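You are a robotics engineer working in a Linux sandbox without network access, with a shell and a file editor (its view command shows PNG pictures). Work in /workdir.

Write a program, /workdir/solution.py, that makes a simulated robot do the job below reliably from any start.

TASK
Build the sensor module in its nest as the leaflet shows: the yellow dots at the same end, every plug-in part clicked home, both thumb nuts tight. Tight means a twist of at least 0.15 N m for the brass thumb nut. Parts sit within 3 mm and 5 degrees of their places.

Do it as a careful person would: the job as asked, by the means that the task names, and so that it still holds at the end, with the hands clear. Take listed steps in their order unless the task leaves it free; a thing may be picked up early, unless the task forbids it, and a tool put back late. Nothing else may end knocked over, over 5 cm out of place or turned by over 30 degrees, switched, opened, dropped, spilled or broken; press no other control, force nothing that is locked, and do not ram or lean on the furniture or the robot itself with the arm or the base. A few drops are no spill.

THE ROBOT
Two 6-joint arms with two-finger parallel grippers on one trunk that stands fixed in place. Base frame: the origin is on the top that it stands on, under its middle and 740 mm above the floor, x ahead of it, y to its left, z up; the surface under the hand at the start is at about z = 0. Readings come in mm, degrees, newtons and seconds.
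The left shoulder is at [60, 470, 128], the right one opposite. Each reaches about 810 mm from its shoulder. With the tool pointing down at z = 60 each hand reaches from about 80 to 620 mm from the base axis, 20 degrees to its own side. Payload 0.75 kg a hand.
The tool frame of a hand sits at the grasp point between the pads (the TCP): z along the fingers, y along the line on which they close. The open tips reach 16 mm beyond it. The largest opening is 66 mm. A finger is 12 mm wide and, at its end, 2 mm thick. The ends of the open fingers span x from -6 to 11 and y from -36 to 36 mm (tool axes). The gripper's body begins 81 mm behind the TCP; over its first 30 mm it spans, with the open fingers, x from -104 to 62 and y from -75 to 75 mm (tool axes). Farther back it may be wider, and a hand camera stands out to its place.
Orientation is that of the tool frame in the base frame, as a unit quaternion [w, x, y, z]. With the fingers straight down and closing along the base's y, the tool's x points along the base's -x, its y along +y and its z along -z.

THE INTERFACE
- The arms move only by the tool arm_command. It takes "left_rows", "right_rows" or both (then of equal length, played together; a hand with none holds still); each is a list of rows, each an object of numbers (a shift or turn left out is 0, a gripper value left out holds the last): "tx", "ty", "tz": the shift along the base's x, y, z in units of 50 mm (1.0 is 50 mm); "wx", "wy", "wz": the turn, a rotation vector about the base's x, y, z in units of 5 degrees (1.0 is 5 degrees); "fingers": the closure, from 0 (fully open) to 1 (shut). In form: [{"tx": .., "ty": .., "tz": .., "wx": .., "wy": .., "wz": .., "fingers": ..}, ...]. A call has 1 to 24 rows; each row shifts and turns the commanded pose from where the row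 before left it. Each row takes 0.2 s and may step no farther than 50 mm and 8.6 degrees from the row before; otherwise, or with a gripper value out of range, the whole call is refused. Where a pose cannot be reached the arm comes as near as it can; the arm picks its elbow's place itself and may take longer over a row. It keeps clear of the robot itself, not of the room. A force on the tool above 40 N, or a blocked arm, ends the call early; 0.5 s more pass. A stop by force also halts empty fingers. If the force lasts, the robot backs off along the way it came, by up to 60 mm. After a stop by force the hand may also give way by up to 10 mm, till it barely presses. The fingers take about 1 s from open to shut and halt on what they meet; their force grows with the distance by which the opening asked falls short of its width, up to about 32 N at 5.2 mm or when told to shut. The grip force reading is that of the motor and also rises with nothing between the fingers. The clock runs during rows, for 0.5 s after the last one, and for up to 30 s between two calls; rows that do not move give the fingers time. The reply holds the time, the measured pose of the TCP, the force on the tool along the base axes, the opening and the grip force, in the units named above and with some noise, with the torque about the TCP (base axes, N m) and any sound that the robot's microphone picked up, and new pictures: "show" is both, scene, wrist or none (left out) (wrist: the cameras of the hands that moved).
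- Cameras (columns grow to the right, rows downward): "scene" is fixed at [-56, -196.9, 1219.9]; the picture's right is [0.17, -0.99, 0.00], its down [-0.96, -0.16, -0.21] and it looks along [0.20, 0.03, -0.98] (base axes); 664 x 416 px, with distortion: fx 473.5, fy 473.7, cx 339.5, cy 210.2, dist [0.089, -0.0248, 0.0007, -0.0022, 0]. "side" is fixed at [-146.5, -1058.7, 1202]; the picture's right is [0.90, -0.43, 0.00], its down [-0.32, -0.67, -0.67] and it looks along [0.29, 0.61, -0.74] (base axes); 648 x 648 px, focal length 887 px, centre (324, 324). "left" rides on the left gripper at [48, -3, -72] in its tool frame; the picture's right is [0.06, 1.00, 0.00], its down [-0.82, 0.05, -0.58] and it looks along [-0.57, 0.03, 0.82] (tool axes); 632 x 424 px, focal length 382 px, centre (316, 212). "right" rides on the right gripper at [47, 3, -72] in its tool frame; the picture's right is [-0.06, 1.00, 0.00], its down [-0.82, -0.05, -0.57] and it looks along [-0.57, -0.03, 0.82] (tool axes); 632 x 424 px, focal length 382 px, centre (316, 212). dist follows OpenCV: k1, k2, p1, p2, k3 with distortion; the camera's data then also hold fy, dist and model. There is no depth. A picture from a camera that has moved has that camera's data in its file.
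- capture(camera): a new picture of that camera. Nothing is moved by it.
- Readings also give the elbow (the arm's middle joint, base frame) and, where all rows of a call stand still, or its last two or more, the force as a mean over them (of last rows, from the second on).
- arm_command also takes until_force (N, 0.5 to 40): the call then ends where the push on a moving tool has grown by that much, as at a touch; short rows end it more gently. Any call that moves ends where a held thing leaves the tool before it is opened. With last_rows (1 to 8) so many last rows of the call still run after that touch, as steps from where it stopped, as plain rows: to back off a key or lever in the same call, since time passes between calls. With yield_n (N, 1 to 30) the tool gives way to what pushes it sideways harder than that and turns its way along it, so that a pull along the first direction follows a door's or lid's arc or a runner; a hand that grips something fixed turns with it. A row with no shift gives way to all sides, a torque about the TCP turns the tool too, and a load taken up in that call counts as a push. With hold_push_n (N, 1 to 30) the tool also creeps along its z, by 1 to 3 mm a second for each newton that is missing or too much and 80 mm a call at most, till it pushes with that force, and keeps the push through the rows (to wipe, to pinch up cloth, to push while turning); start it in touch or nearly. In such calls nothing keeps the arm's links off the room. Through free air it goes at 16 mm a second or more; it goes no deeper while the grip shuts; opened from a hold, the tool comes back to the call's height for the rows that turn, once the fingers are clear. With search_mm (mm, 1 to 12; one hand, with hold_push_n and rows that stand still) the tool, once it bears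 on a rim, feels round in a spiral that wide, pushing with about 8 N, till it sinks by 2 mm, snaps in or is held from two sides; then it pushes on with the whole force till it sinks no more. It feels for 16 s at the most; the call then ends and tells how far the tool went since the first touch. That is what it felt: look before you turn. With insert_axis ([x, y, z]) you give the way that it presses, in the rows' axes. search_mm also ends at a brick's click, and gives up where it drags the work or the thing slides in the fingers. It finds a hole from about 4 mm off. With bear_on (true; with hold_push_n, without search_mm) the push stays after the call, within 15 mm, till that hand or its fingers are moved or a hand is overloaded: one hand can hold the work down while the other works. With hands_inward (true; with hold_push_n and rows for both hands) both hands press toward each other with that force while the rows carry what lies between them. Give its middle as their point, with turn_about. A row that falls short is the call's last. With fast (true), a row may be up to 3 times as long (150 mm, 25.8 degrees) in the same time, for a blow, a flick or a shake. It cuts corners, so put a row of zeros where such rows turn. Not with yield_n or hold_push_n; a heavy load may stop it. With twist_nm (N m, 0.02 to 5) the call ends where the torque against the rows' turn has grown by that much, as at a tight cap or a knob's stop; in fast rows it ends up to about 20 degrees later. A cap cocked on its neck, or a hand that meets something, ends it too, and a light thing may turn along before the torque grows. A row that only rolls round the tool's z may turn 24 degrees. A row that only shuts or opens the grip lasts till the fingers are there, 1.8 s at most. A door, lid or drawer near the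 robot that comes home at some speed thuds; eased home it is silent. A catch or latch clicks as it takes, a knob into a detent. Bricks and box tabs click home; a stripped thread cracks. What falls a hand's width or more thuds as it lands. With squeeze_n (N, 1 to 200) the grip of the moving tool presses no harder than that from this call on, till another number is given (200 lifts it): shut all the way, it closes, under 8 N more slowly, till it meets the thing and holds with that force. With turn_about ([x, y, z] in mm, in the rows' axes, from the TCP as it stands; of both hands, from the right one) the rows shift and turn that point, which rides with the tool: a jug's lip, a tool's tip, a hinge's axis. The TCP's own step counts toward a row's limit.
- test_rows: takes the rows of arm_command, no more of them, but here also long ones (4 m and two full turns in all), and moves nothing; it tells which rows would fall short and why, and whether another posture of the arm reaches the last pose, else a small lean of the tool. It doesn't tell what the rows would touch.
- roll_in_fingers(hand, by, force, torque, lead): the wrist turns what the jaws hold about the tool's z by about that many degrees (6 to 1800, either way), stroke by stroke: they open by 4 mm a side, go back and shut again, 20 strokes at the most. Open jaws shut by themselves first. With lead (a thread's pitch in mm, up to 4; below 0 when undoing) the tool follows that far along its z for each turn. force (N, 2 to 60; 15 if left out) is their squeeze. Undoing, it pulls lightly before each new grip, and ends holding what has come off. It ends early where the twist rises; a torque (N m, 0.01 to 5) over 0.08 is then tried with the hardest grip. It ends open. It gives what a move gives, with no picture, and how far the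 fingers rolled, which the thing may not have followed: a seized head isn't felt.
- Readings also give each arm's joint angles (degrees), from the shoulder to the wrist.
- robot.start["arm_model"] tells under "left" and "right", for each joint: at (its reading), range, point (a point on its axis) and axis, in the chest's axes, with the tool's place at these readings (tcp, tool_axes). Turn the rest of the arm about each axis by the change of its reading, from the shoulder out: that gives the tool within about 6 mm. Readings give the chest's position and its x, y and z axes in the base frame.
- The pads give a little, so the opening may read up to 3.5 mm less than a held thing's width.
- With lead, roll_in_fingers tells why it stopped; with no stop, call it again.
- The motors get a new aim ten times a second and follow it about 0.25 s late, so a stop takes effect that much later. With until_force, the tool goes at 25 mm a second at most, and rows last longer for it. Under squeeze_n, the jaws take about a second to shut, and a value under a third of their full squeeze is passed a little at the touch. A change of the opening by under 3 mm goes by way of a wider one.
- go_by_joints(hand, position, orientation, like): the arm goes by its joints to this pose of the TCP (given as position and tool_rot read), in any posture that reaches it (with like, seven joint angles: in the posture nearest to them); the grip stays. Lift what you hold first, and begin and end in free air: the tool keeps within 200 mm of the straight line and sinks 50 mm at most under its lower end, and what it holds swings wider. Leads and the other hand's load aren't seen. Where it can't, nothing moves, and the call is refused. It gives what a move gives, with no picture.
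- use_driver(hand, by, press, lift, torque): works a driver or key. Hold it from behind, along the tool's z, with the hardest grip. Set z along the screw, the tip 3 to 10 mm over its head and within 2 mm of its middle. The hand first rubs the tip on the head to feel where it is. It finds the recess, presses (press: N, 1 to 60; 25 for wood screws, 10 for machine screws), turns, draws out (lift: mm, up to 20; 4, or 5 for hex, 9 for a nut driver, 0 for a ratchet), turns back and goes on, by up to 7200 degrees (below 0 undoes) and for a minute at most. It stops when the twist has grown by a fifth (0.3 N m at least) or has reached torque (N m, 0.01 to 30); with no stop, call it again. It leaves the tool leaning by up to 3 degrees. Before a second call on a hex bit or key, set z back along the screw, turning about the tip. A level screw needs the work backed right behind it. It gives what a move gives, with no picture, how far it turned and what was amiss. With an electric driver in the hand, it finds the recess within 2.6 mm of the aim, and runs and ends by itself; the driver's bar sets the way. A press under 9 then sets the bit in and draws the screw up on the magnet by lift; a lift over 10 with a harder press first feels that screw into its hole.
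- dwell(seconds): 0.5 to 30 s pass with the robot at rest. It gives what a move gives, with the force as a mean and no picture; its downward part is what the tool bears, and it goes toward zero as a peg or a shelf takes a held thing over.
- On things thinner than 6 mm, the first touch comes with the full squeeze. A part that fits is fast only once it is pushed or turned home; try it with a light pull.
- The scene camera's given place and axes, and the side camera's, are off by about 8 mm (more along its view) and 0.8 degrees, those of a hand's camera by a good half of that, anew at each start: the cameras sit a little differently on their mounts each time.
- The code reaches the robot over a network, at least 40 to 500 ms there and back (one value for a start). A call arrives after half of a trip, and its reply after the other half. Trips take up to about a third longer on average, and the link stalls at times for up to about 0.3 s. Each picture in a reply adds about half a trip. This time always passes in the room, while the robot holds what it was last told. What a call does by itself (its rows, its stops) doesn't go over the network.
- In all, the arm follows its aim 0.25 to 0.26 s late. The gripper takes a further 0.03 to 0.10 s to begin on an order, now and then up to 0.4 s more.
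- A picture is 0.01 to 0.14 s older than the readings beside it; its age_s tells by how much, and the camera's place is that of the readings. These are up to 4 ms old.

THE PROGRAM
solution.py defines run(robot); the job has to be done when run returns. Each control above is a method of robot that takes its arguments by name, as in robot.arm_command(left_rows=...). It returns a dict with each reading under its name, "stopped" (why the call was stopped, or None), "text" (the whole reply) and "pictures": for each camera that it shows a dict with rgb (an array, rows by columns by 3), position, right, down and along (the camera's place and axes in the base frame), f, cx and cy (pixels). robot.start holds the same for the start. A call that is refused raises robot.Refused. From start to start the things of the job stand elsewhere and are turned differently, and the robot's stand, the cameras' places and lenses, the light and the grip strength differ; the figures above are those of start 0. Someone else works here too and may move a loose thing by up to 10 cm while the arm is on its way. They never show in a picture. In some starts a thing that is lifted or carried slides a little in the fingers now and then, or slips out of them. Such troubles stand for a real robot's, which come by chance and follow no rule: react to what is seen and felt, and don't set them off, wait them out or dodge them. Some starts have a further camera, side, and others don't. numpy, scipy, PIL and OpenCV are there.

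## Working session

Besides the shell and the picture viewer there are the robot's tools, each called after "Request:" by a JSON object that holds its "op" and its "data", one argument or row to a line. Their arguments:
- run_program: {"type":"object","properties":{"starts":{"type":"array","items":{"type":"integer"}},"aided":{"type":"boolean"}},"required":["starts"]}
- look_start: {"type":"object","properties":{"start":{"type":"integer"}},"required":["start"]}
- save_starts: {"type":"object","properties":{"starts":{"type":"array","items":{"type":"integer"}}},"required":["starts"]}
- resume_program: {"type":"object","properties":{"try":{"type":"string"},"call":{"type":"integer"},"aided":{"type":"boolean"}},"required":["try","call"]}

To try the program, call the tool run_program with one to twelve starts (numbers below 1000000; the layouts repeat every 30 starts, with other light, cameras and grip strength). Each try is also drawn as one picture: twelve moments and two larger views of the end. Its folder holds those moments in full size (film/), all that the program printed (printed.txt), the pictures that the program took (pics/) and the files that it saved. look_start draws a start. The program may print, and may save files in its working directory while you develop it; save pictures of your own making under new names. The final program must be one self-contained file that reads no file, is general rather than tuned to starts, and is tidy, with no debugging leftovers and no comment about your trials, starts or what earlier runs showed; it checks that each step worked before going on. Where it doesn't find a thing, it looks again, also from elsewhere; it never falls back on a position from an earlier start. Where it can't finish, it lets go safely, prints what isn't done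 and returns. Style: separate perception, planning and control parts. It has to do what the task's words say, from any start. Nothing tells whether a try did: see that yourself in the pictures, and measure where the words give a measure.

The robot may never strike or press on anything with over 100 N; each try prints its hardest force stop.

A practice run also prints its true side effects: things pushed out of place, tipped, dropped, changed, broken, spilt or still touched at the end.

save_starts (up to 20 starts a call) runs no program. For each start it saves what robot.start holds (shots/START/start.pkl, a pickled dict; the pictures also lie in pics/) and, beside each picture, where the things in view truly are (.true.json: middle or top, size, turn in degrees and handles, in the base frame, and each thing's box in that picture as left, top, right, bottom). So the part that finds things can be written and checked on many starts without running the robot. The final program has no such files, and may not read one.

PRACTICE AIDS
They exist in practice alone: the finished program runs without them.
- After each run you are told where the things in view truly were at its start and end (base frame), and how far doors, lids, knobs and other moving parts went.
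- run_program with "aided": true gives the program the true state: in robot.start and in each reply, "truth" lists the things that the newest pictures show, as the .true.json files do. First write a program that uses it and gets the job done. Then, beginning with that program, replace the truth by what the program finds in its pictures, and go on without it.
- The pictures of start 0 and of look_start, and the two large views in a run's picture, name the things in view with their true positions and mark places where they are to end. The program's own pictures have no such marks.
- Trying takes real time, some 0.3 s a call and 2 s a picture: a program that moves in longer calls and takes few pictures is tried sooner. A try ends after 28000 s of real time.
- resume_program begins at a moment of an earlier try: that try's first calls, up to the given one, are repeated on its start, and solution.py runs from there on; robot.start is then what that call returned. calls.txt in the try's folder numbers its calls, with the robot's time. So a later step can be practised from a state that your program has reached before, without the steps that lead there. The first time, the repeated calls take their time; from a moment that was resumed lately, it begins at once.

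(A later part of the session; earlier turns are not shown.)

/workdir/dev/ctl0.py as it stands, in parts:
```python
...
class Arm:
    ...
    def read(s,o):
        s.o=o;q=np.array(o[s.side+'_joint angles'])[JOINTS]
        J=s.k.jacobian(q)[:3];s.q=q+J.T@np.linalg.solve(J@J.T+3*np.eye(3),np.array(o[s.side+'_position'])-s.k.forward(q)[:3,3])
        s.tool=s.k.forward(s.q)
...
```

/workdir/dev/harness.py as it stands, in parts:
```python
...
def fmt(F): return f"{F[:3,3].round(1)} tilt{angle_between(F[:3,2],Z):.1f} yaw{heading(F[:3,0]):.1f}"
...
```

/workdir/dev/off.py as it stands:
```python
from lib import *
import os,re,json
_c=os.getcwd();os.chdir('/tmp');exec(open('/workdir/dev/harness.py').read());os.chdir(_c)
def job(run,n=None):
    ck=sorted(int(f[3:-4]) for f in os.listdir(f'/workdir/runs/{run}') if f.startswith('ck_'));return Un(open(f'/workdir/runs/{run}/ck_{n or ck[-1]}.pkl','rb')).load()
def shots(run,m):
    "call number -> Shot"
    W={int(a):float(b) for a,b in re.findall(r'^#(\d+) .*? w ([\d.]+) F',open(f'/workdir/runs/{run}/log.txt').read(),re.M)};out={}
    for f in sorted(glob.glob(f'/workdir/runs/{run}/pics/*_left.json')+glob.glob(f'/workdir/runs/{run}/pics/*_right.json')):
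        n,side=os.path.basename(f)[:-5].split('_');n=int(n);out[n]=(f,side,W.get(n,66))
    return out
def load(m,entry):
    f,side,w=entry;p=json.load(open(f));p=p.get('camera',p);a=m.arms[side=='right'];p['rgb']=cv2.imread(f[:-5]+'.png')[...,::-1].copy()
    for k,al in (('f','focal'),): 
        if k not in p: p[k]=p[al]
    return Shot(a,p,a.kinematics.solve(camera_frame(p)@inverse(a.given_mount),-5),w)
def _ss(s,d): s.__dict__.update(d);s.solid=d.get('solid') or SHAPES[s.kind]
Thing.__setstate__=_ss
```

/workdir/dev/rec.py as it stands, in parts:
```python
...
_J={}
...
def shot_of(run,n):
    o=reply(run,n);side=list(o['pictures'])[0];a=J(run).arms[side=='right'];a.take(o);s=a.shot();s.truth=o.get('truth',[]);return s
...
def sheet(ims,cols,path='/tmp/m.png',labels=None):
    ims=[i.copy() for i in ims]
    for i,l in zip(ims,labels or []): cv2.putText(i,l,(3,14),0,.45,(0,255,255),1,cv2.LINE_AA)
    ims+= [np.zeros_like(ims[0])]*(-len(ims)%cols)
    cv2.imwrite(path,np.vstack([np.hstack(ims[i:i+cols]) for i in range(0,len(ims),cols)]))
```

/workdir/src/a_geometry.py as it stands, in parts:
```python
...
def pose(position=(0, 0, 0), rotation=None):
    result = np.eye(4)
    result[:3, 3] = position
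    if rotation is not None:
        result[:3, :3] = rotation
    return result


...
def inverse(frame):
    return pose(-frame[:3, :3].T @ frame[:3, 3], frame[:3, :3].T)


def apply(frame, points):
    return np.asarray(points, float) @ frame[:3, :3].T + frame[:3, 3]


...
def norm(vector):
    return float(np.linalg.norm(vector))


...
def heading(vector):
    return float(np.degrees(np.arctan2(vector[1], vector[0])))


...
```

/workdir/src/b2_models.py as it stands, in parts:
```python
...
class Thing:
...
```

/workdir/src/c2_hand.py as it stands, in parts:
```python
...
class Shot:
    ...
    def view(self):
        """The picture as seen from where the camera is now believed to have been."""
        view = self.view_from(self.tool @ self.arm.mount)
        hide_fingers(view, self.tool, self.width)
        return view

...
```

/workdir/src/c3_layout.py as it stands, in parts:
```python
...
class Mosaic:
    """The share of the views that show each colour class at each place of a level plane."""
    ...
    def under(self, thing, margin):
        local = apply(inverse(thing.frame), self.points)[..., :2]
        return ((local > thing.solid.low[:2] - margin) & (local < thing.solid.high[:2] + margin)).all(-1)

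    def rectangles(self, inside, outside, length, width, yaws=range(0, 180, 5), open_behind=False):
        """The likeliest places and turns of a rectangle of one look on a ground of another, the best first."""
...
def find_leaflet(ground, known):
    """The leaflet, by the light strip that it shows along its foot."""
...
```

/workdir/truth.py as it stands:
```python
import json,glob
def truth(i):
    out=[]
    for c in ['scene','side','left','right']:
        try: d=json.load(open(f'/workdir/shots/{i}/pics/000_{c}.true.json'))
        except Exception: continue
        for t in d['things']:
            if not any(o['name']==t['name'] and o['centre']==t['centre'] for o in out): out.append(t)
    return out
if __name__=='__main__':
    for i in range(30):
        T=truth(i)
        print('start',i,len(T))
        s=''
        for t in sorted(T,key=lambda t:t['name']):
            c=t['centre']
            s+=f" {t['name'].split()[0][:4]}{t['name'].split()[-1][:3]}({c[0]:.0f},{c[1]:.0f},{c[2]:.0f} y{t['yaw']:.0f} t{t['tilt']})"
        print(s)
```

View /workdir/runs/030_start20/film.png

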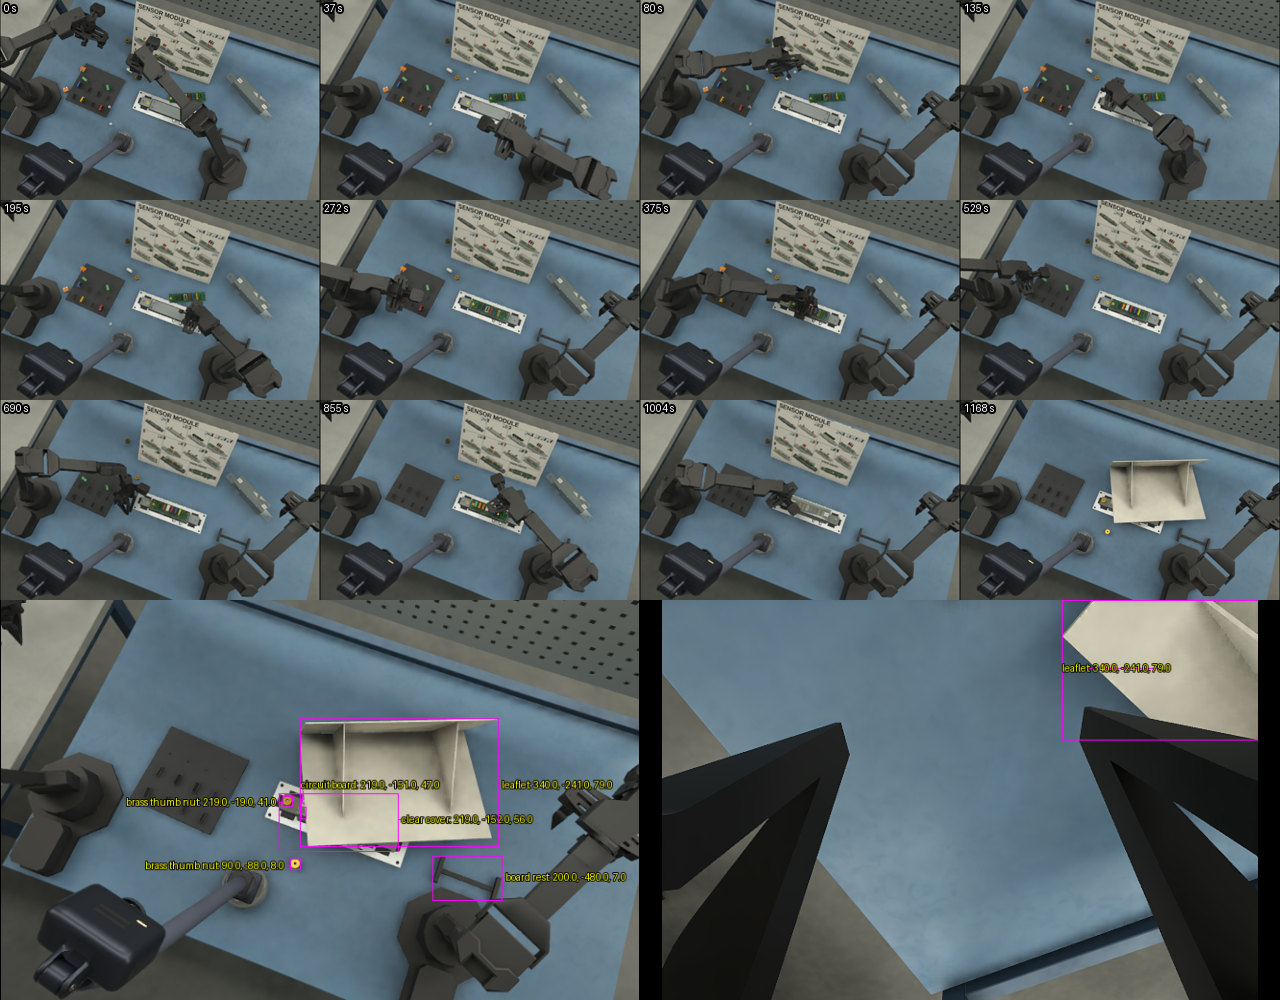

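```bash
cd /workdir; sed -n '/def find_leaflet/,$p' src/c3_layout.py; grep -n "leaflet" -A4 src/b2_models.py; cat src/d1_kinematics.py; cd dev; cat > t70.py <<'E'
from rec import *
import sys
sys.path.insert(0,'/workdir')
m=job('030_start20',521)
for t in m.bench.things: print(t.kind,fmt(t.frame))
E
python3 t70.py; cd ..; python3 -c "
from truth import truth
for t in truth(20):
    if 'leaf' in t['name']: print(t)
" | tail -2
```

```text
def find_leaflet(ground, known):
    """The leaflet, by the light strip that it shows along its foot."""
    light = ground.share["light"].copy()
    for other in known:
        light[ground.under(other, 15)] = 0
    places = ground.rectangles(light, ground.share["bench"] - light, 50, 420, range(-45, 46, 3), open_behind=True)
    place = next(places, None)
    return None if place is None else Thing("leaflet", place @ pose(-27 * X))
94:def leaflet_shape():
95-    return Solid([box(15, 420, 0, 26 * step + 26, WHITE, 15 * step + 7.5) for step in range(10)]
96-                 + [box(40, 420, 0, 260, WHITE, 170)])
97-
98-
--
114:    "leaflet": leaflet_shape(),
115-    "mast": Solid([cylinder(102, 0, 45, (150, 152, 155))] + [cylinder(size, 0, top, BLACK, traced=False)
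116-                                                            for size, top in ((90, 60), (70, 100), (44, 1200))]),
117-    "arm base": Solid([cylinder(222, 0, 6, BLACK), cylinder(136, 0, 160, BLACK), box(130, 100, 0, 65, BLACK, -130)]),
118-    **{kind: card_shape(colour) for kind, colour in CARD_COLOURS.items()},
# =============================================================================
# Planning: the arm's kinematics
# =============================================================================

JOINTS = [0, 1, 3, 4, 5, 6]


class Kinematics:
    """One arm as its motors read it: waist, shoulder, elbow and a roll-pitch-roll wrist."""

    RESERVE = np.array([[2, -2], [2, -2], [22, -2], [2, -2], [8, -2], [2, -2]])

    def __init__(self, start, side):
        model = start["arm_model"][side]
        points = np.array(model["point"])[JOINTS]
        at = np.array(model["at"])[JOINTS]
        way = float(np.sign(model["axis"][0][2]))
        self.signs = np.array([way, 1, 1, way, 1, way])
        self.shoulder = points[1] + np.round(start["chest position"])
        upper = points[2] - points[1]
        self.upper = norm(upper)
        self.crank = float(np.degrees(np.arcsin(
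            upper @ turn(Z * way * at[0])[:, 0] / self.upper))) - at[1]
        self.fore = norm(points[4] - points[2])
        self.hand = norm(np.array(model["tcp"]) - points[4])
        self.limits = np.array(model["range"])[JOINTS] + [1.0, -1.0]
        self.limits[2] = 11.0, 156.0
        self.limits[4, 0] = 6.0

    def chain(self, joints):
        """The elbow's and the wrist's place, the joints' axes and the tool's pose."""
        q = np.asarray(joints) * self.signs
        waist = turn(Z * q[0])
        elbow = self.shoulder + self.upper * (waist @ turn(Y * (q[1] + self.crank))[:, 2])
        fore = waist @ turn(Y * (q[1] + q[2]))
        wrist = elbow + self.fore * fore[:, 2]
        rolled = fore @ turn(Z * q[3])
        rotation = rolled @ turn(Y * q[4]) @ turn(Z * q[5])
        axes = np.array([Z, waist[:, 1], waist[:, 1], fore[:, 2], rolled[:, 1], rotation[:, 2]])
        tool = pose(wrist + self.hand * rotation[:, 2], rotation)
        return elbow, wrist, axes * self.signs[:, None], tool

    def forward(self, joints):
        return self.chain(joints)[3]

    def jacobian(self, joints):
        """The tool's shift (mm) and turn (degrees) for a degree at each joint."""
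        elbow, wrist, axes, tool = self.chain(joints)
        levers = tool[:3, 3] - np.array([self.shoulder, self.shoulder, elbow, wrist, wrist, wrist])
        return np.vstack([np.radians(np.cross(axes, levers)).T, axes.T])

    def solve(self, tool, reserve=1.0):
        """The elbow-up joint angles for a pose, or None; plans keep a reserve to the joints' limits."""
        wrist = tool[:3, 3] - self.hand * tool[:3, 2] - self.shoulder
        cosine = (wrist @ wrist - self.upper ** 2 - self.fore ** 2) / (2 * self.upper * self.fore)
        if abs(cosine) > 1:
            return None
        bend = np.arccos(cosine)
        lean = np.arctan2(np.hypot(wrist[0], wrist[1]), wrist[2]) - np.arctan2(
            self.fore * np.sin(bend), self.upper + self.fore * cosine)
        waist = heading(wrist)
        rest = (turn(Z * waist) @ turn(Y * np.degrees(lean + bend))).T @ tool[:3, :3]
        joints = self.signs * [
            waist, np.degrees(lean) - self.crank, np.degrees(bend) + self.crank,
            heading(rest[:, 2]), angle_between(rest[:, 2], Z), heading([-rest[2, 0], rest[2, 1]])]
        return joints if self.room(joints, reserve) >= 0 else None

    def room(self, joints, reserve=1.0):
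        """How far the nearest joint is from its limit; with the shoulder leaning back, the elbow may fold less."""
        low, high = (self.limits + reserve * self.RESERVE).T
        high[2] -= min(max(-26 - joints[1], 0), 8)
        return float(min((joints - low).min(), (high - joints).min()))

    def weight(self, joints):
        """The torque (N m) that the links' weight puts on each joint."""
        elbow, wrist, axes, tool = self.chain(joints)
        pivots = np.array([self.shoulder, self.shoulder, elbow, wrist, wrist, wrist])
        links = ((0.3 * self.shoulder + 0.7 * elbow, 7.7, 2), ((elbow + wrist) / 2, 7.2, 4),
                 (wrist + tool[:3, :3] @ [-5, 0, 75], 7.4, 6))
        torques = np.zeros(6)
        for centre, load, count in links:
            levers = (centre - pivots[:count]) / 1000
            torques[:count] += load * (axes[:count, 1] * levers[:, 0] - axes[:count, 0] * levers[:, 1])
        return torques
mast [0. 0. 0.] tilt0.0 yaw0.0
arm base [ 60. 470.   0.] tilt0.0 yaw0.0
arm base [  60. -470.    0.] tilt0.0 yaw0.0
plate [ 216.9 -151.7    0. ] tilt0.0 yaw-90.0
leaflet [ 741. -508.    0.] tilt0.0 yaw0.0
module [ 216.9 -151.7    0. ] tilt0.0 yaw-90.0
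nut [216.8 -19.2  33. ] tilt0.0 yaw90.0
tray [112.6 161.4   0. ] tilt0.0 yaw-3.5
nut [490.9 185.7   0. ] tilt0.0 yaw0.0
relay [ 435.6 -257.7    7. ] tilt90.0 yaw105.1
relay [576.6 121.5   6.8] tilt90.0 yaw-162.0
spacer [422.8 121.6   6. ] tilt90.0 yaw104.6
relay [443.  -79.3   7. ] tilt90.0 yaw146.0
spacer [ 422.4 -166.8    5.9] tilt90.0 yaw-105.0
```

```bash
cd /workdir; cat src/c3_layout.py; cat truth.py | head -20; cat dev/t64.py; ls runs | tr '\n' ' '
```

```text
# =============================================================================
# Perception: colours, and the large things as seen from above
# =============================================================================

AREA_LOW, AREA_HIGH = np.array([-200.0, -860.0]), np.array([800.0, 860.0])


def colour_masks(rgb):
    """Sorts white-balanced colours into the classes that the things of the job have."""
    hue, saturation, value = np.moveaxis(cv2.cvtColor(rgb.astype(np.float32), cv2.COLOR_RGB2HSV), -1, 0)
    vivid = (saturation > 0.42) & (saturation * value > 22)
    blue = (hue > 195) & (hue < 245)
    return {"bench": blue & (saturation > 0.27) & (saturation < 0.62) & (value > 62),
            "dark": (value < 105) & (saturation < 0.25),
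            "light": (value >= 105) & (saturation < 0.25),
            "clear": (hue > 150) & (hue < 235) & (saturation > 0.05) & (saturation < 0.3) & (value > 85),
            "white": (value >= 112) & (saturation < 0.2),
            "red": vivid & ((hue < 14) | (hue > 340)),
            "warm": (saturation > 0.35) & (saturation * value > 14) & (hue >= 14) & (hue < 75),
            "green": (saturation > 0.3) & (saturation * value > 16) & (hue > 100) & (hue < 170),
            "blue": blue & (hue > 214) & (saturation > 0.62) & (value > 70)}


class Mosaic:
    """The share of the views that show each colour class at each place of a level plane."""

    CELL = 4.0

    def __init__(self, views, height):
        xs, ys = (np.arange(low, high, self.CELL) for low, high in zip(AREA_LOW, AREA_HIGH))
        self.points = np.stack([*np.meshgrid(xs, ys, indexing="ij"), np.full((len(xs), len(ys)), float(height))], -1)
        self.share, total = {}, np.full(self.points.shape[:2], 1e-6)
        for view in views:
            pixels = view.project(self.points)
            steepness = -unit(self.points - view.eye)[..., 2]
            weight = view.sees(pixels) * (view.depth(self.points) > 20) * steepness ** 4
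            total += weight
            for name, mask in colour_masks(view.colours(pixels)).items():
                self.share[name] = self.share.get(name, 0) + weight * mask
        self.share = {name: (share / total).astype(np.float32) for name, share in self.share.items()}
        self.seen = total > 1e-3

    def under(self, thing, margin):
        local = apply(inverse(thing.frame), self.points)[..., :2]
        return ((local > thing.solid.low[:2] - margin) & (local < thing.solid.high[:2] + margin)).all(-1)

    def rectangles(self, inside, outside, length, width, yaws=range(0, 180, 5), open_behind=False):
        """The likeliest places and turns of a rectangle of one look on a ground of another, the best first."""
        reach = int((np.hypot(length, width) / 2 + 24) / self.CELL)
        grid = np.stack(np.meshgrid(*[np.arange(-reach, reach + 1) * self.CELL] * 2, indexing="ij"), -1)
        scores = []
        for yaw in yaws:
            local = grid @ turn(Z * yaw)[:2, :2]
            beyond = (np.abs(local) - [length / 2, width / 2]).max(-1)
            core, ring = beyond < 0, (beyond > 2) & (beyond < 24) & ~(open_behind & (local[..., 0] > 0))
            scores.append(sum(cv2.filter2D(share, -1, (kernel / kernel.sum()).astype(np.float32), borderType=0)
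                              for share, kernel in ((inside, core), (outside, ring))))
        best = np.max(scores, 0)
        while best.max() > 0.5:
            cell = np.unravel_index(best.argmax(), best.shape)
            yield flat_pose(*self.points[cell][:2], 0, yaws[np.argmax([score[cell] for score in scores])])
            best[np.linalg.norm(self.points - self.points[cell], axis=2) < length / 2] = -np.inf


def coverage(view, thing):
    """How much of a thing's top the view has in sight, weighted by its size in the picture."""
    solid = thing.solid
    grid = np.stack(np.meshgrid(*np.linspace(solid.low, solid.high, 9).T[:2], solid.high[2]), -1).reshape(-1, 3)
    points = apply(thing.frame, grid)
    depth = view.depth(points)
    return float((view.sees(view.project(points)) * (depth > 20) / np.maximum(depth, 250)).mean() * view.focal)


def locate(view, thing, others=(), reach=70, spread=(15, 15, 15, 5, 5, 5), turns=range(-8, 9, 2)):
    """Fits a thing whose place in the picture is only roughly known."""
    others = overlapping(view, thing, others)
    frame = search(view, outline(view, thing, others, 7), reach, turns) @ thing.frame
    return fit_thing(view, Thing(thing.kind, frame), spread, others, reaches=(14, 8, 5, 4))


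# kind: height at which it is looked for, its colours, the size of that patch, the turns that it may have
LARGE = {"nest": (12, ("light",), 350, 100, (0, 180)), "tray": (8, ("dark",), 209, 219, (0, 90, 180, 270)),
         "board": (4, ("green",), 180, 46, (0, 180)), "cover": (30, ("clear",), 230, 66, (0,))}


def find_large(kind, views, known=(), spread=(15, 15, 15, 5, 5, 5)):
    """The best fit of a large thing and the view that gave it, leaving out the places of known things."""
    height, colours, length, width, turns = LARGE[kind]
    mosaic = Mosaic(views, height)
    inside = sum(mosaic.share[name] for name in colours)
    for other in known:
        inside[mosaic.under(other, 5)] = 0
    best = Fit(np.eye(4)), None
    for place in itertools.islice(mosaic.rectangles(inside, mosaic.share["bench"] - inside, length, width), 3):
        for yaw in turns:
            thing = Thing(kind, place @ flat_pose(0, 0, 0, yaw) @ pose(-SHAPES[kind].middle * [1, 1, 0]))
            view = max(views, key=lambda view: coverage(view, thing))
            fit = locate(view, thing, known, 45, spread)
            if fit.count > 100 and fit.support > best[0].support:
                best = fit, view
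        if best[0].support > 0.55:
            break
    return best


def find_leaflet(ground, known):
    """The leaflet, by the light strip that it shows along its foot."""
    light = ground.share["light"].copy()
    for other in known:
        light[ground.under(other, 15)] = 0
    places = ground.rectangles(light, ground.share["bench"] - light, 50, 420, range(-45, 46, 3), open_behind=True)
    place = next(places, None)
    return None if place is None else Thing("leaflet", place @ pose(-27 * X))
import json,glob
def truth(i):
    out=[]
    for c in ['scene','side','left','right']:
        try: d=json.load(open(f'/workdir/shots/{i}/pics/000_{c}.true.json'))
        except Exception: continue
        for t in d['things']:
            if not any(o['name']==t['name'] and o['centre']==t['centre'] for o in out): out.append(t)
    return out
if __name__=='__main__':
    for i in range(30):
        T=truth(i)
        print('start',i,len(T))
        s=''
        for t in sorted(T,key=lambda t:t['name']):
            c=t['centre']
            s+=f" {t['name'].split()[0][:4]}{t['name'].split()[-1][:3]}({c[0]:.0f},{c[1]:.0f},{c[2]:.0f} y{t['yaw']:.0f} t{t['tilt']})"
        print(s)
from rec import *
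import rec
from truth import truth
NM={'spacer':'spacer','plug':'plug','fuse':'fuse','relay':'relay','red card':'red','blue card':'blue','yellow card':'yellow','nut':'nut','board':'circuit','cover':'cover'}
runs=sorted(os.path.basename(d) for p in sys.argv[2:] for d in glob.glob(f'/workdir/runs/{p}*'))
for run in runs[int(sys.argv[1])::2]:
    ck=min(int(f[3:-4]) for f in os.listdir(f'/workdir/runs/{run}') if f.startswith('ck_'));rec._J[run]=m=job(run,ck);S=int(run.split('start')[1])%30
    views=[shot_of(run,n).view() for n in range(ck+1) if os.path.exists(f'/workdir/runs/{run}/shots/{n}.pkl')]
    m.bench.loose=[t for t in m.bench.loose if t.kind in LARGE];m.bench.note_parts(views)
    T=truth(S);used=set();fp=[];good=[]
    for t in m.bench.loose:
        if t.kind=='tray': continue
        c=[i for i,x in enumerate(T) if NM[t.kind] in x['name'] and norm((np.array(x['centre'])-t.middle)[:2])<20]
        if c: used.add(c[0]);good.append(t.doubt)
        else: fp.append(f"{t.kind}({t.middle[0]:.0f},{t.middle[1]:.0f} d{t.doubt:.2f} r{t.seen_from:.0f})")
    print(run[4:],f'maxd{max(good):.2f}','FP',' '.join(fp),'MISS',[(x['name'],x['centre']) for i,x in enumerate(T) if i not in used and any(n in x['name'] for n in NM.values())])
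003_start5 004_start5 005_start5 006_start5 007_start36 007_start5 007_start68 008_start5 009_start25 009_start7 010_start12 010_start25 010_start7 011_start7 012_start0 012_start1 012_start10 012_start11 012_start2 012_start3 012_start4 012_start6 012_start8 012_start9 013_start5 013_start7 014_start4 014_start7 015_start2 015_start27 015_start4 015_start7 016_start4 017_start4 018_start4 019_start1 019_start10 019_start4 019_start9 020_start1 020_start10 020_start4 020_start9 021_start1 021_start4 021_start9 022_start4 023_start13 023_start4 023_start9 024_start0 024_start1 024_start3 024_start4 024_start5 024_start6 024_start7 024_start8 025_start0 025_start10 025_start11 025_start12 025_start14 025_start2 025_start4 025_start9 026_start2 026_start32 026_start62 026_start92 027_start15 027_start16 027_start17 027_start18 027_start19 027_start21 027_start22 027_start23 027_start28 028_start16 029_start1 029_start13 029_start20 029_start24 029_start25 029_start26 029_start27 029_start29 029_start3 030_start13 030_start16 030_start17 030_start2 030_start20 030_start21 030_start26 030_start28 030_start5 030_start6 030_start7 
```

```bash
cd /workdir/dev; cat > t71.py <<'E'
from rec import *
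import rec
from truth import truth
runs=sorted(os.path.basename(d) for p in sys.argv[1:] for d in glob.glob(f'/workdir/runs/{p}*'))
for run in runs:
    try: ck=min(int(f[3:-4]) for f in os.listdir(f'/workdir/runs/{run}') if f.startswith('ck_'))
    except ValueError: continue
    m=job(run,ck);S=int(run.split('start')[1])%30
    L=[t for t in m.bench.fixtures if t.kind=='leaflet'];T=[x for x in truth(S) if 'leaf' in x['name']]
    t=T[0] if T else None
    if L and t:
        c=apply(L[0].frame,[95,0,0]);print(run,c[:2].round(),round(heading(L[0].frame[:3,0])),'true',t['centre'],t['yaw'],t.get('size'),'diff',(c[:2]-t['centre'][:2]).round())
    else: print(run,L,t)
E
python3 t71.py 025 027 029 030 024
```

```text
024_start0 [Thing(kind='leaflet', frame=array([[  1.,   0.,   0., 493.],
       [  0.,   1.,   0., -48.],
       [  0.,   0.,   1.,   0.],
       [  0.,   0.,   0.,   1.]]), doubt=0.0, seen_from=inf, light=1.0, solid=<lib.Solid object at 0x7fdb7ccae270>)] None
024_start1 [Thing(kind='leaflet', frame=array([[   1.,    0.,    0.,  417.],
       [   0.,    1.,    0., -248.],
       [   0.,    0.,    1.,    0.],
       [   0.,    0.,    0.,    1.]]), doubt=0.0, seen_from=inf, light=1.0, solid=<lib.Solid object at 0x7fdb7ccae270>)] None
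024_start3 [Thing(kind='leaflet', frame=array([[  0.99,   0.1 ,   0.  , 457.15],
       [ -0.1 ,   0.99,   0.  ,  42.82],
       [  0.  ,   0.  ,   1.  ,   0.  ],
       [  0.  ,   0.  ,   0.  ,   1.  ]]), doubt=0.0, seen_from=inf, light=1.0, solid=<lib.Solid object at 0x7fdb7ccae270>)] None
024_start4 [Thing(kind='leaflet', frame=array([[   0.99,    0.16,    0.  ,  485.33],
       [  -0.16,    0.99,    0.  , -103.78],
       [   0.  ,    0.  ,    1.  ,    0.  ],
       [   0.  ,    0.  ,    0.  ,    1.  ]]), doubt=0.0, seen_from=inf, light=1.0, solid=<lib.Solid object at 0x7fdb7ccae270>)] None
024_start5 [Thing(kind='leaflet', frame=array([[  1.  ,   0.05,   0.  , 529.04],
       [ -0.05,   1.  ,   0.  , -26.59],
       [  0.  ,   0.  ,   1.  ,   0.  ],
       [  0.  ,   0.  ,   0.  ,   1.  ]]), doubt=0.0, seen_from=inf, light=1.0, solid=<lib.Solid object at 0x7fdb7ccae270>)] None
024_start6 [Thing(kind='leaflet', frame=array([[  1.,   0.,   0., 517.],
       [  0.,   1.,   0.,  76.],
       [  0.,   0.,   1.,   0.],
       [  0.,   0.,   0.,   1.]]), doubt=0.0, seen_from=inf, light=1.0, solid=<lib.Solid object at 0x7fdb7ccae270>)] None
024_start7 [Thing(kind='leaflet', frame=array([[  0.99,   0.1 ,   0.  , 497.15],
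       [ -0.1 ,   0.99,   0.  ,  58.82],
       [  0.  ,   0.  ,   1.  ,   0.  ],
       [  0.  ,   0.  ,   0.  ,   1.  ]]), doubt=0.0, seen_from=inf, light=1.0, solid=<lib.Solid object at 0x7fdb7ccae270>)] None
024_start8 [Thing(kind='leaflet', frame=array([[  0.99,  -0.16,   0.  , 465.33],
       [  0.16,   0.99,   0.  , -80.22],
       [  0.  ,   0.  ,   1.  ,   0.  ],
       [  0.  ,   0.  ,   0.  ,   1.  ]]), doubt=0.0, seen_from=inf, light=1.0, solid=<lib.Solid object at 0x7fdb7ccae270>)] None
025_start0 [Thing(kind='leaflet', frame=array([[  1.,   0.,   0., 493.],
       [  0.,   1.,   0., -48.],
       [  0.,   0.,   1.,   0.],
       [  0.,   0.,   0.,   1.]]), doubt=0.0, seen_from=inf, light=1.0, solid=<lib.Solid object at 0x7fdb7ccae270>)] None
025_start10 [Thing(kind='leaflet', frame=array([[  1.  ,   0.05,   0.  , 509.04],
       [ -0.05,   1.  ,   0.  , -66.59],
       [  0.  ,   0.  ,   1.  ,   0.  ],
       [  0.  ,   0.  ,   0.  ,   1.  ]]), doubt=0.0, seen_from=inf, light=1.0, solid=<lib.Solid object at 0x7fdb7ccae270>)] None
025_start11 [Thing(kind='leaflet', frame=array([[  1.,   0.,   0., 473.],
       [  0.,   1.,   0., -52.],
       [  0.,   0.,   1.,   0.],
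       [  0.,   0.,   0.,   1.]]), doubt=0.0, seen_from=inf, light=1.0, solid=<lib.Solid object at 0x7fdb7ccae270>)] None
025_start12 [Thing(kind='leaflet', frame=array([[  1.  ,  -0.05,   0.  , 457.04],
       [  0.05,   1.  ,   0.  ,  -9.41],
       [  0.  ,   0.  ,   1.  ,   0.  ],
       [  0.  ,   0.  ,   0.  ,   1.  ]]), doubt=0.0, seen_from=inf, light=1.0, solid=<lib.Solid object at 0x7fdb7ccae270>)] None
025_start14 [Thing(kind='leaflet', frame=array([[  1.,   0.,   0., 521.],
       [  0.,   1.,   0., 176.],
       [  0.,   0.,   1.,   0.],
       [  0.,   0.,   0.,   1.]]), doubt=0.0, seen_from=inf, light=1.0, solid=<lib.Solid object at 0x7fdb7ccae270>)] None
025_start2 [Thing(kind='leaflet', frame=array([[   0.99,    0.16,    0.  ,  477.33],
       [  -0.16,    0.99,    0.  , -151.78],
       [   0.  ,    0.  ,    1.  ,    0.  ],
       [   0.  ,    0.  ,    0.  ,    1.  ]]), doubt=0.0, seen_from=inf, light=1.0, solid=<lib.Solid object at 0x7fdb7ccae270>)] None
025_start4 [Thing(kind='leaflet', frame=array([[   0.99,    0.16,    0.  ,  485.33],
       [  -0.16,    0.99,    0.  , -103.78],
       [   0.  ,    0.  ,    1.  ,    0.  ],
       [   0.  ,    0.  ,    0.  ,    1.  ]]), doubt=0.0, seen_from=inf, light=1.0, solid=<lib.Solid object at 0x7fdb7ccae270>)] None
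025_start9 [Thing(kind='leaflet', frame=array([[  1.  ,   0.05,   0.  , 505.04],
       [ -0.05,   1.  ,   0.  ,  37.41],
       [  0.  ,   0.  ,   1.  ,   0.  ],
       [  0.  ,   0.  ,   0.  ,   1.  ]]), doubt=0.0, seen_from=inf, light=1.0, solid=<lib.Solid object at 0x7fdb7ccae270>)] None
027_start15 [Thing(kind='leaflet', frame=array([[   1.,    0.,    0.,  481.],
       [   0.,    1.,    0., -100.],
       [   0.,    0.,    1.,    0.],
       [   0.,    0.,    0.,    1.]]), doubt=0.0, seen_from=inf, light=1.0, solid=<lib.Solid object at 0x7fdb7ccae270>)] None
027_start16 [Thing(kind='leaflet', frame=array([[  1.,   0.,   0., 449.],
       [  0.,   1.,   0., -64.],
       [  0.,   0.,   1.,   0.],
       [  0.,   0.,   0.,   1.]]), doubt=0.0, seen_from=inf, light=1.0, solid=<lib.Solid object at 0x7fdb7ccae270>)] None
027_start17 [Thing(kind='leaflet', frame=array([[  0.99,   0.1 ,   0.  , 489.15],
       [ -0.1 ,   0.99,   0.  ,  -9.18],
       [  0.  ,   0.  ,   1.  ,   0.  ],
       [  0.  ,   0.  ,   0.  ,   1.  ]]), doubt=0.0, seen_from=inf, light=1.0, solid=<lib.Solid object at 0x7fdb7ccae270>)] None
027_start18 [Thing(kind='leaflet', frame=array([[  1.  ,   0.05,   0.  , 477.04],
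       [ -0.05,   1.  ,   0.  , -86.59],
       [  0.  ,   0.  ,   1.  ,   0.  ],
       [  0.  ,   0.  ,   0.  ,   1.  ]]), doubt=0.0, seen_from=inf, light=1.0, solid=<lib.Solid object at 0x7fdb7ccae270>)] None
027_start19 [Thing(kind='leaflet', frame=array([[  1.  ,   0.05,   0.  , 501.04],
       [ -0.05,   1.  ,   0.  ,  57.41],
       [  0.  ,   0.  ,   1.  ,   0.  ],
       [  0.  ,   0.  ,   0.  ,   1.  ]]), doubt=0.0, seen_from=inf, light=1.0, solid=<lib.Solid object at 0x7fdb7ccae270>)] None
027_start21 [Thing(kind='leaflet', frame=array([[  1.,   0.,   0., 485.],
       [  0.,   1.,   0., -28.],
       [  0.,   0.,   1.,   0.],
       [  0.,   0.,   0.,   1.]]), doubt=0.0, seen_from=inf, light=1.0, solid=<lib.Solid object at 0x7fdb7ccae270>)] None
027_start22 [Thing(kind='leaflet', frame=array([[   0.99,   -0.16,    0.  ,  477.33],
       [   0.16,    0.99,    0.  , -196.22],
       [   0.  ,    0.  ,    1.  ,    0.  ],
       [   0.  ,    0.  ,    0.  ,    1.  ]]), doubt=0.0, seen_from=inf, light=1.0, solid=<lib.Solid object at 0x7fdb7ccae270>)] None
027_start23 [Thing(kind='leaflet', frame=array([[  0.98,   0.21,   0.  , 481.59],
       [ -0.21,   0.98,   0.  ,  93.61],
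       [  0.  ,   0.  ,   1.  ,   0.  ],
       [  0.  ,   0.  ,   0.  ,   1.  ]]), doubt=0.0, seen_from=inf, light=1.0, solid=<lib.Solid object at 0x7fdb7ccae270>)] None
027_start28 [Thing(kind='leaflet', frame=array([[  1.  ,  -0.05,   0.  , 521.04],
       [  0.05,   1.  ,   0.  , -73.41],
       [  0.  ,   0.  ,   1.  ,   0.  ],
       [  0.  ,   0.  ,   0.  ,   1.  ]]), doubt=0.0, seen_from=inf, light=1.0, solid=<lib.Solid object at 0x7fdb7ccae270>)] None
029_start1 [Thing(kind='leaflet', frame=array([[   1.,    0.,    0.,  417.],
       [   0.,    1.,    0., -248.],
       [   0.,    0.,    1.,    0.],
       [   0.,    0.,    0.,    1.]]), doubt=0.0, seen_from=inf, light=1.0, solid=<lib.Solid object at 0x7fdb7c97c730>)] None
029_start13 [Thing(kind='leaflet', frame=array([[  1.,   0.,   0., 513.],
       [  0.,   1.,   0., 128.],
       [  0.,   0.,   1.,   0.],
       [  0.,   0.,   0.,   1.]]), doubt=0.0, seen_from=inf, light=1.0, solid=<lib.Solid object at 0x7fdb7c97cd60>)] None
029_start20 [Thing(kind='leaflet', frame=array([[  1.,   0.,   0., 413.],
       [  0.,   1.,   0., -76.],
       [  0.,   0.,   1.,   0.],
       [  0.,   0.,   0.,   1.]]), doubt=0.0, seen_from=inf, light=1.0, solid=<lib.Solid object at 0x7fdb7c97d860>)] None
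029_start24 [Thing(kind='leaflet', frame=array([[   0.99,    0.1 ,    0.  ,  461.15],
       [  -0.1 ,    0.99,    0.  , -109.18],
       [   0.  ,    0.  ,    1.  ,    0.  ],
       [   0.  ,    0.  ,    0.  ,    1.  ]]), doubt=0.0, seen_from=inf, light=1.0, solid=<lib.Solid object at 0x7fdb7c97c470>)] None
029_start25 [Thing(kind='leaflet', frame=array([[  1.  ,   0.05,   0.  , 501.04],
       [ -0.05,   1.  ,   0.  , -30.59],
       [  0.  ,   0.  ,   1.  ,   0.  ],
       [  0.  ,   0.  ,   0.  ,   1.  ]]), doubt=0.0, seen_from=inf, light=1.0, solid=<lib.Solid object at 0x7fdb7c97cf70>)] None
029_start26 [Thing(kind='leaflet', frame=array([[  1.  ,  -0.05,   0.  , 461.04],
       [  0.05,   1.  ,   0.  ,  14.59],
       [  0.  ,   0.  ,   1.  ,   0.  ],
       [  0.  ,   0.  ,   0.  ,   1.  ]]), doubt=0.0, seen_from=inf, light=1.0, solid=<lib.Solid object at 0x7fdb7c97dd30>)] None
029_start27 [Thing(kind='leaflet', frame=array([[  1.  ,   0.05,   0.  , 509.04],
       [ -0.05,   1.  ,   0.  , -98.59],
       [  0.  ,   0.  ,   1.  ,   0.  ],
       [  0.  ,   0.  ,   0.  ,   1.  ]]), doubt=0.0, seen_from=inf, light=1.0, solid=<lib.Solid object at 0x7fdb7c97d9c0>)] None
029_start29 [Thing(kind='leaflet', frame=array([[  0.99,  -0.1 ,   0.  , 497.15],
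       [  0.1 ,   0.99,   0.  , -62.82],
       [  0.  ,   0.  ,   1.  ,   0.  ],
       [  0.  ,   0.  ,   0.  ,   1.  ]]), doubt=0.0, seen_from=inf, light=1.0, solid=<lib.Solid object at 0x7fdb7c97d0d0>)] None
029_start3 [Thing(kind='leaflet', frame=array([[  0.99,   0.1 ,   0.  , 457.15],
       [ -0.1 ,   0.99,   0.  ,  42.82],
       [  0.  ,   0.  ,   1.  ,   0.  ],
       [  0.  ,   0.  ,   0.  ,   1.  ]]), doubt=0.0, seen_from=inf, light=1.0, solid=<lib.Solid object at 0x7fdb7c97c5d0>)] None
030_start13 [Thing(kind='leaflet', frame=array([[  1.,   0.,   0., 513.],
       [  0.,   1.,   0., 124.],
       [  0.,   0.,   1.,   0.],
       [  0.,   0.,   0.,   1.]]), doubt=0.0, seen_from=inf, light=1.0, solid=<lib.Solid object at 0x7fdb7c97c890>)] None
030_start16 [Thing(kind='leaflet', frame=array([[  1.,   0.,   0., 445.],
       [  0.,   1.,   0., -64.],
       [  0.,   0.,   1.,   0.],
       [  0.,   0.,   0.,   1.]]), doubt=0.0, seen_from=inf, light=1.0, solid=<lib.Solid object at 0x7fdb7c97d4f0>)] None
030_start17 [Thing(kind='leaflet', frame=array([[  0.99,   0.1 ,   0.  , 497.15],
       [ -0.1 ,   0.99,   0.  ,  -5.18],
       [  0.  ,   0.  ,   1.  ,   0.  ],
       [  0.  ,   0.  ,   0.  ,   1.  ]]), doubt=0.0, seen_from=inf, light=1.0, solid=<lib.Solid object at 0x7fdb7c97c520>)] None
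030_start20 [Thing(kind='leaflet', frame=array([[   1.,    0.,    0.,  741.],
       [   0.,    1.,    0., -508.],
       [   0.,    0.,    1.,    0.],
       [   0.,    0.,    0.,    1.]]), doubt=0.0, seen_from=inf, light=1.0, solid=<lib.Solid object at 0x7fdb7c97ce10>)] None
030_start21 [Thing(kind='leaflet', frame=array([[  1.,   0.,   0., 485.],
       [  0.,   1.,   0., -28.],
       [  0.,   0.,   1.,   0.],
       [  0.,   0.,   0.,   1.]]), doubt=0.0, seen_from=inf, light=1.0, solid=<lib.Solid object at 0x7fdb7c97de90>)] None
030_start26 [Thing(kind='leaflet', frame=array([[  1.  ,  -0.05,   0.  , 461.04],
       [  0.05,   1.  ,   0.  ,  14.59],
       [  0.  ,   0.  ,   1.  ,   0.  ],
       [  0.  ,   0.  ,   0.  ,   1.  ]]), doubt=0.0, seen_from=inf, light=1.0, solid=<lib.Solid object at 0x7fdb7c97dde0>)] None
030_start28 [Thing(kind='leaflet', frame=array([[  1.  ,  -0.05,   0.  , 521.04],
       [  0.05,   1.  ,   0.  , -73.41],
       [  0.  ,   0.  ,   1.  ,   0.  ],
       [  0.  ,   0.  ,   0.  ,   1.  ]]), doubt=0.0, seen_from=inf, light=1.0, solid=<lib.Solid object at 0x7fdb7c97d7b0>)] None
030_start5 [Thing(kind='leaflet', frame=array([[  1.  ,   0.05,   0.  , 533.04],
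       [ -0.05,   1.  ,   0.  , -26.59],
       [  0.  ,   0.  ,   1.  ,   0.  ],
       [  0.  ,   0.  ,   0.  ,   1.  ]]), doubt=0.0, seen_from=inf, light=1.0, solid=<lib.Solid object at 0x7fdb7c97cc00>)] None
030_start6 [Thing(kind='leaflet', frame=array([[  1.,   0.,   0., 517.],
       [  0.,   1.,   0.,  76.],
       [  0.,   0.,   1.,   0.],
       [  0.,   0.,   0.,   1.]]), doubt=0.0, seen_from=inf, light=1.0, solid=<lib.Solid object at 0x7fdb7c97d700>)] None
030_start7 [Thing(kind='leaflet', frame=array([[  0.99,   0.1 ,   0.  , 497.15],
       [ -0.1 ,   0.99,   0.  ,  58.82],
       [  0.  ,   0.  ,   1.  ,   0.  ],
       [  0.  ,   0.  ,   0.  ,   1.  ]]), doubt=0.0, seen_from=inf, light=1.0, solid=<lib.Solid object at 0x7fdb7c97c680>)] None
```

```bash
cd /workdir/dev; cat > t72.py <<'E'
from rec import *
import rec
ims=[]
for run in sys.argv[1:]:
    ck=min(int(f[3:-4]) for f in os.listdir(f'/workdir/runs/{run}') if f.startswith('ck_'));rec._J[run]=m=job(run,ck)
    views=[shot_of(run,n).view() for n in range(ck+1) if os.path.exists(f'/workdir/runs/{run}/shots/{n}.pkl')]
    g=Mosaic(views,0)
    im=np.stack([g.share['bench'],g.share['light'],g.share['light']+.3*g.share['dark']],-1).clip(0,1)*255
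    im=cv2.resize(im.astype(np.uint8)[::-1,::-1],None,fx=1.5,fy=1.5)
    ims.append(im)
sheet(ims,2)
E
python3 t72.py 030_start20 029_start20 029_start1 030_start13
```

```text
(no output)
```

View /tmp/m.png

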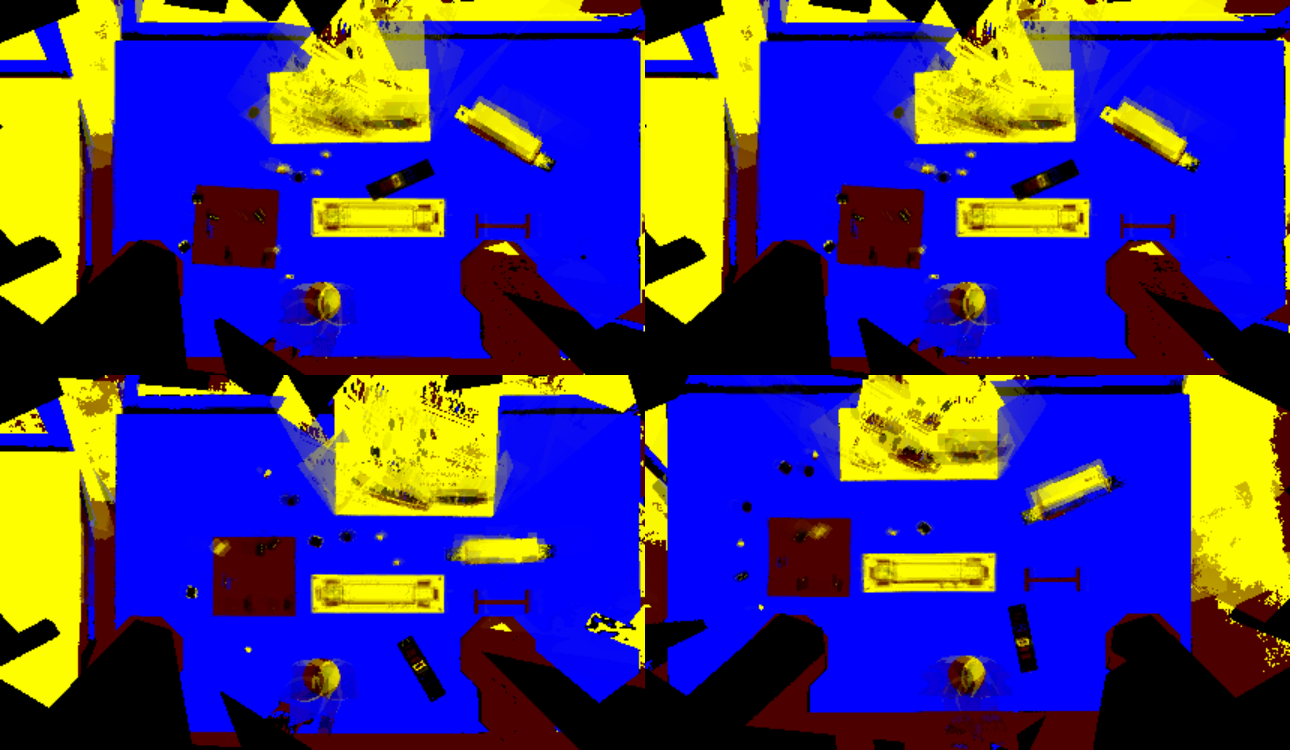

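```bash
cd /workdir; python3 - <<'E'
p='src/c3_layout.py';s=open(p).read()
a=s.index('def find_leaflet')
s=s[:a]+'''def find_leaflet(ground, known):
    """The leaflet, by the light patch that its foot makes on the bench."""
    light = ground.share["light"] * (ground.share["bench"] < 0.1)
    for other in known:
        light[ground.under(other, 15)] = 0
    places = ground.rectangles(light, ground.share["bench"] - light, 180, 420, range(-45, 46, 3), open_behind=True)
    place = next(places, None)
    return None if place is None else Thing("leaflet", place @ pose(-92 * X))
'''
open(p,'w').write(s)
E
cd dev; cat > t71.py <<'E'
from rec import *
import rec
runs=sorted(os.path.basename(d) for p in sys.argv[2:] for d in glob.glob(f'/workdir/runs/{p}*'))
for run in runs[int(sys.argv[1])::2]:
    try: ck=min(int(f[3:-4]) for f in os.listdir(f'/workdir/runs/{run}') if f.startswith('ck_'))
    except ValueError: continue
    rec._J[run]=m=job(run,ck)
    views=[shot_of(run,n).view() for n in range(ck+1) if os.path.exists(f'/workdir/runs/{run}/shots/{n}.pkl')]
    old=[t for t in m.bench.fixtures if t.kind=='leaflet'][0];g=Mosaic(views,0);known=[t for t in m.bench.large if t.kind!='leaflet']
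    new=find_leaflet(g,known)
    light=g.share['light']*(g.share['bench']<.1)
    for o in known: light[g.under(o,15)]=0
    def sc(F):
        l=apply(inverse(F),g.points)[...,:2];b=(np.abs(l)-[90,210]).max(-1);ring=(b>2)&(b<24)&(l[...,0]<=0)
        return light[b<0].mean()+(g.share['bench']-light)[ring].mean()
    P=list(itertools.islice(g.rectangles(light,g.share['bench']-light,180,420,range(-45,46,3),True),12))
    far=[p for p in P if norm(p[:2,3]-P[0][:2,3])>250]
    print(run[4:],(new.frame-old.frame)[:2,3].round(),round(heading(new.frame[:3,0])-heading(old.frame[:3,0])),f'{sc(P[0]):.2f}',f'{sc(far[0]):.2f}' if far else '',end=' | ')
E
(python3 t71.py 0 025 027 029 030 > /tmp/a &  python3 t71.py 1 025 027 029 030 > /tmp/b; wait); cat /tmp/a /tmp/b
```

```text
start0 [3. 0.] 0 1.79 1.24 | start11 [3. 0.] 0 1.73 1.21 | start14 [-1.  0.] 0 1.75 1.30 | start4 [-1. -7.] 3 1.72 1.26 | start15 [3. 0.] 0 1.79 1.18 | start17 [-1. -5.] 0 1.73 1.23 | start19 [-1.  3.] 0 1.77 1.25 | start22 [ 1. -3.] 3 1.77 1.24 | start28 [ 3. -3.] 0 1.77 1.25 | start13 [3. 0.] 0 1.71 1.23 | start24 [-1. -1.] 0 1.75 1.26 | start26 [3. 1.] 0 1.77 1.13 | start29 [-1.  1.] 0 1.78 1.19 | start13 [3. 4.] 0 1.71 1.23 | start17 [-1. -1.] 0 1.75 1.23 | start20 [-325.  432.] 0 1.78 1.24 | start26 [-1.  1.] 0 1.77 1.13 | start5 [-1. -1.] 0 1.78 1.20 | start7 [-1. -1.] 0 1.78 1.25 | start10 [-1. -1.] 0 1.78 1.25 | start12 [-1.  1.] -3 1.77 1.24 | start2 [-0. -2.] 0 1.78 1.30 | start9 [-1. -1.] 0 1.74 1.16 | start16 [-1.  0.] 0 1.75 1.20 | start18 [-1. -1.] 0 1.72 1.20 | start21 [3. 0.] 0 1.80 1.24 | start23 [-0. -3.] 3 1.78 1.21 | start1 [3. 0.] 0 1.75 1.18 | start20 [3. 0.] 0 1.78 1.23 | start25 [-1. -1.] 3 1.75 1.20 | start27 [-1. -1.] 0 1.77 1.23 | start3 [-1. -1.] 0 1.79 1.23 | start16 [3. 0.] 0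 1.76 1.20 | start21 [3. 0.] 0 1.80 1.26 | start28 [3. 1.] 0 1.77 1.24 | start6 [3. 0.] 0 1.75 1.23 | 
```

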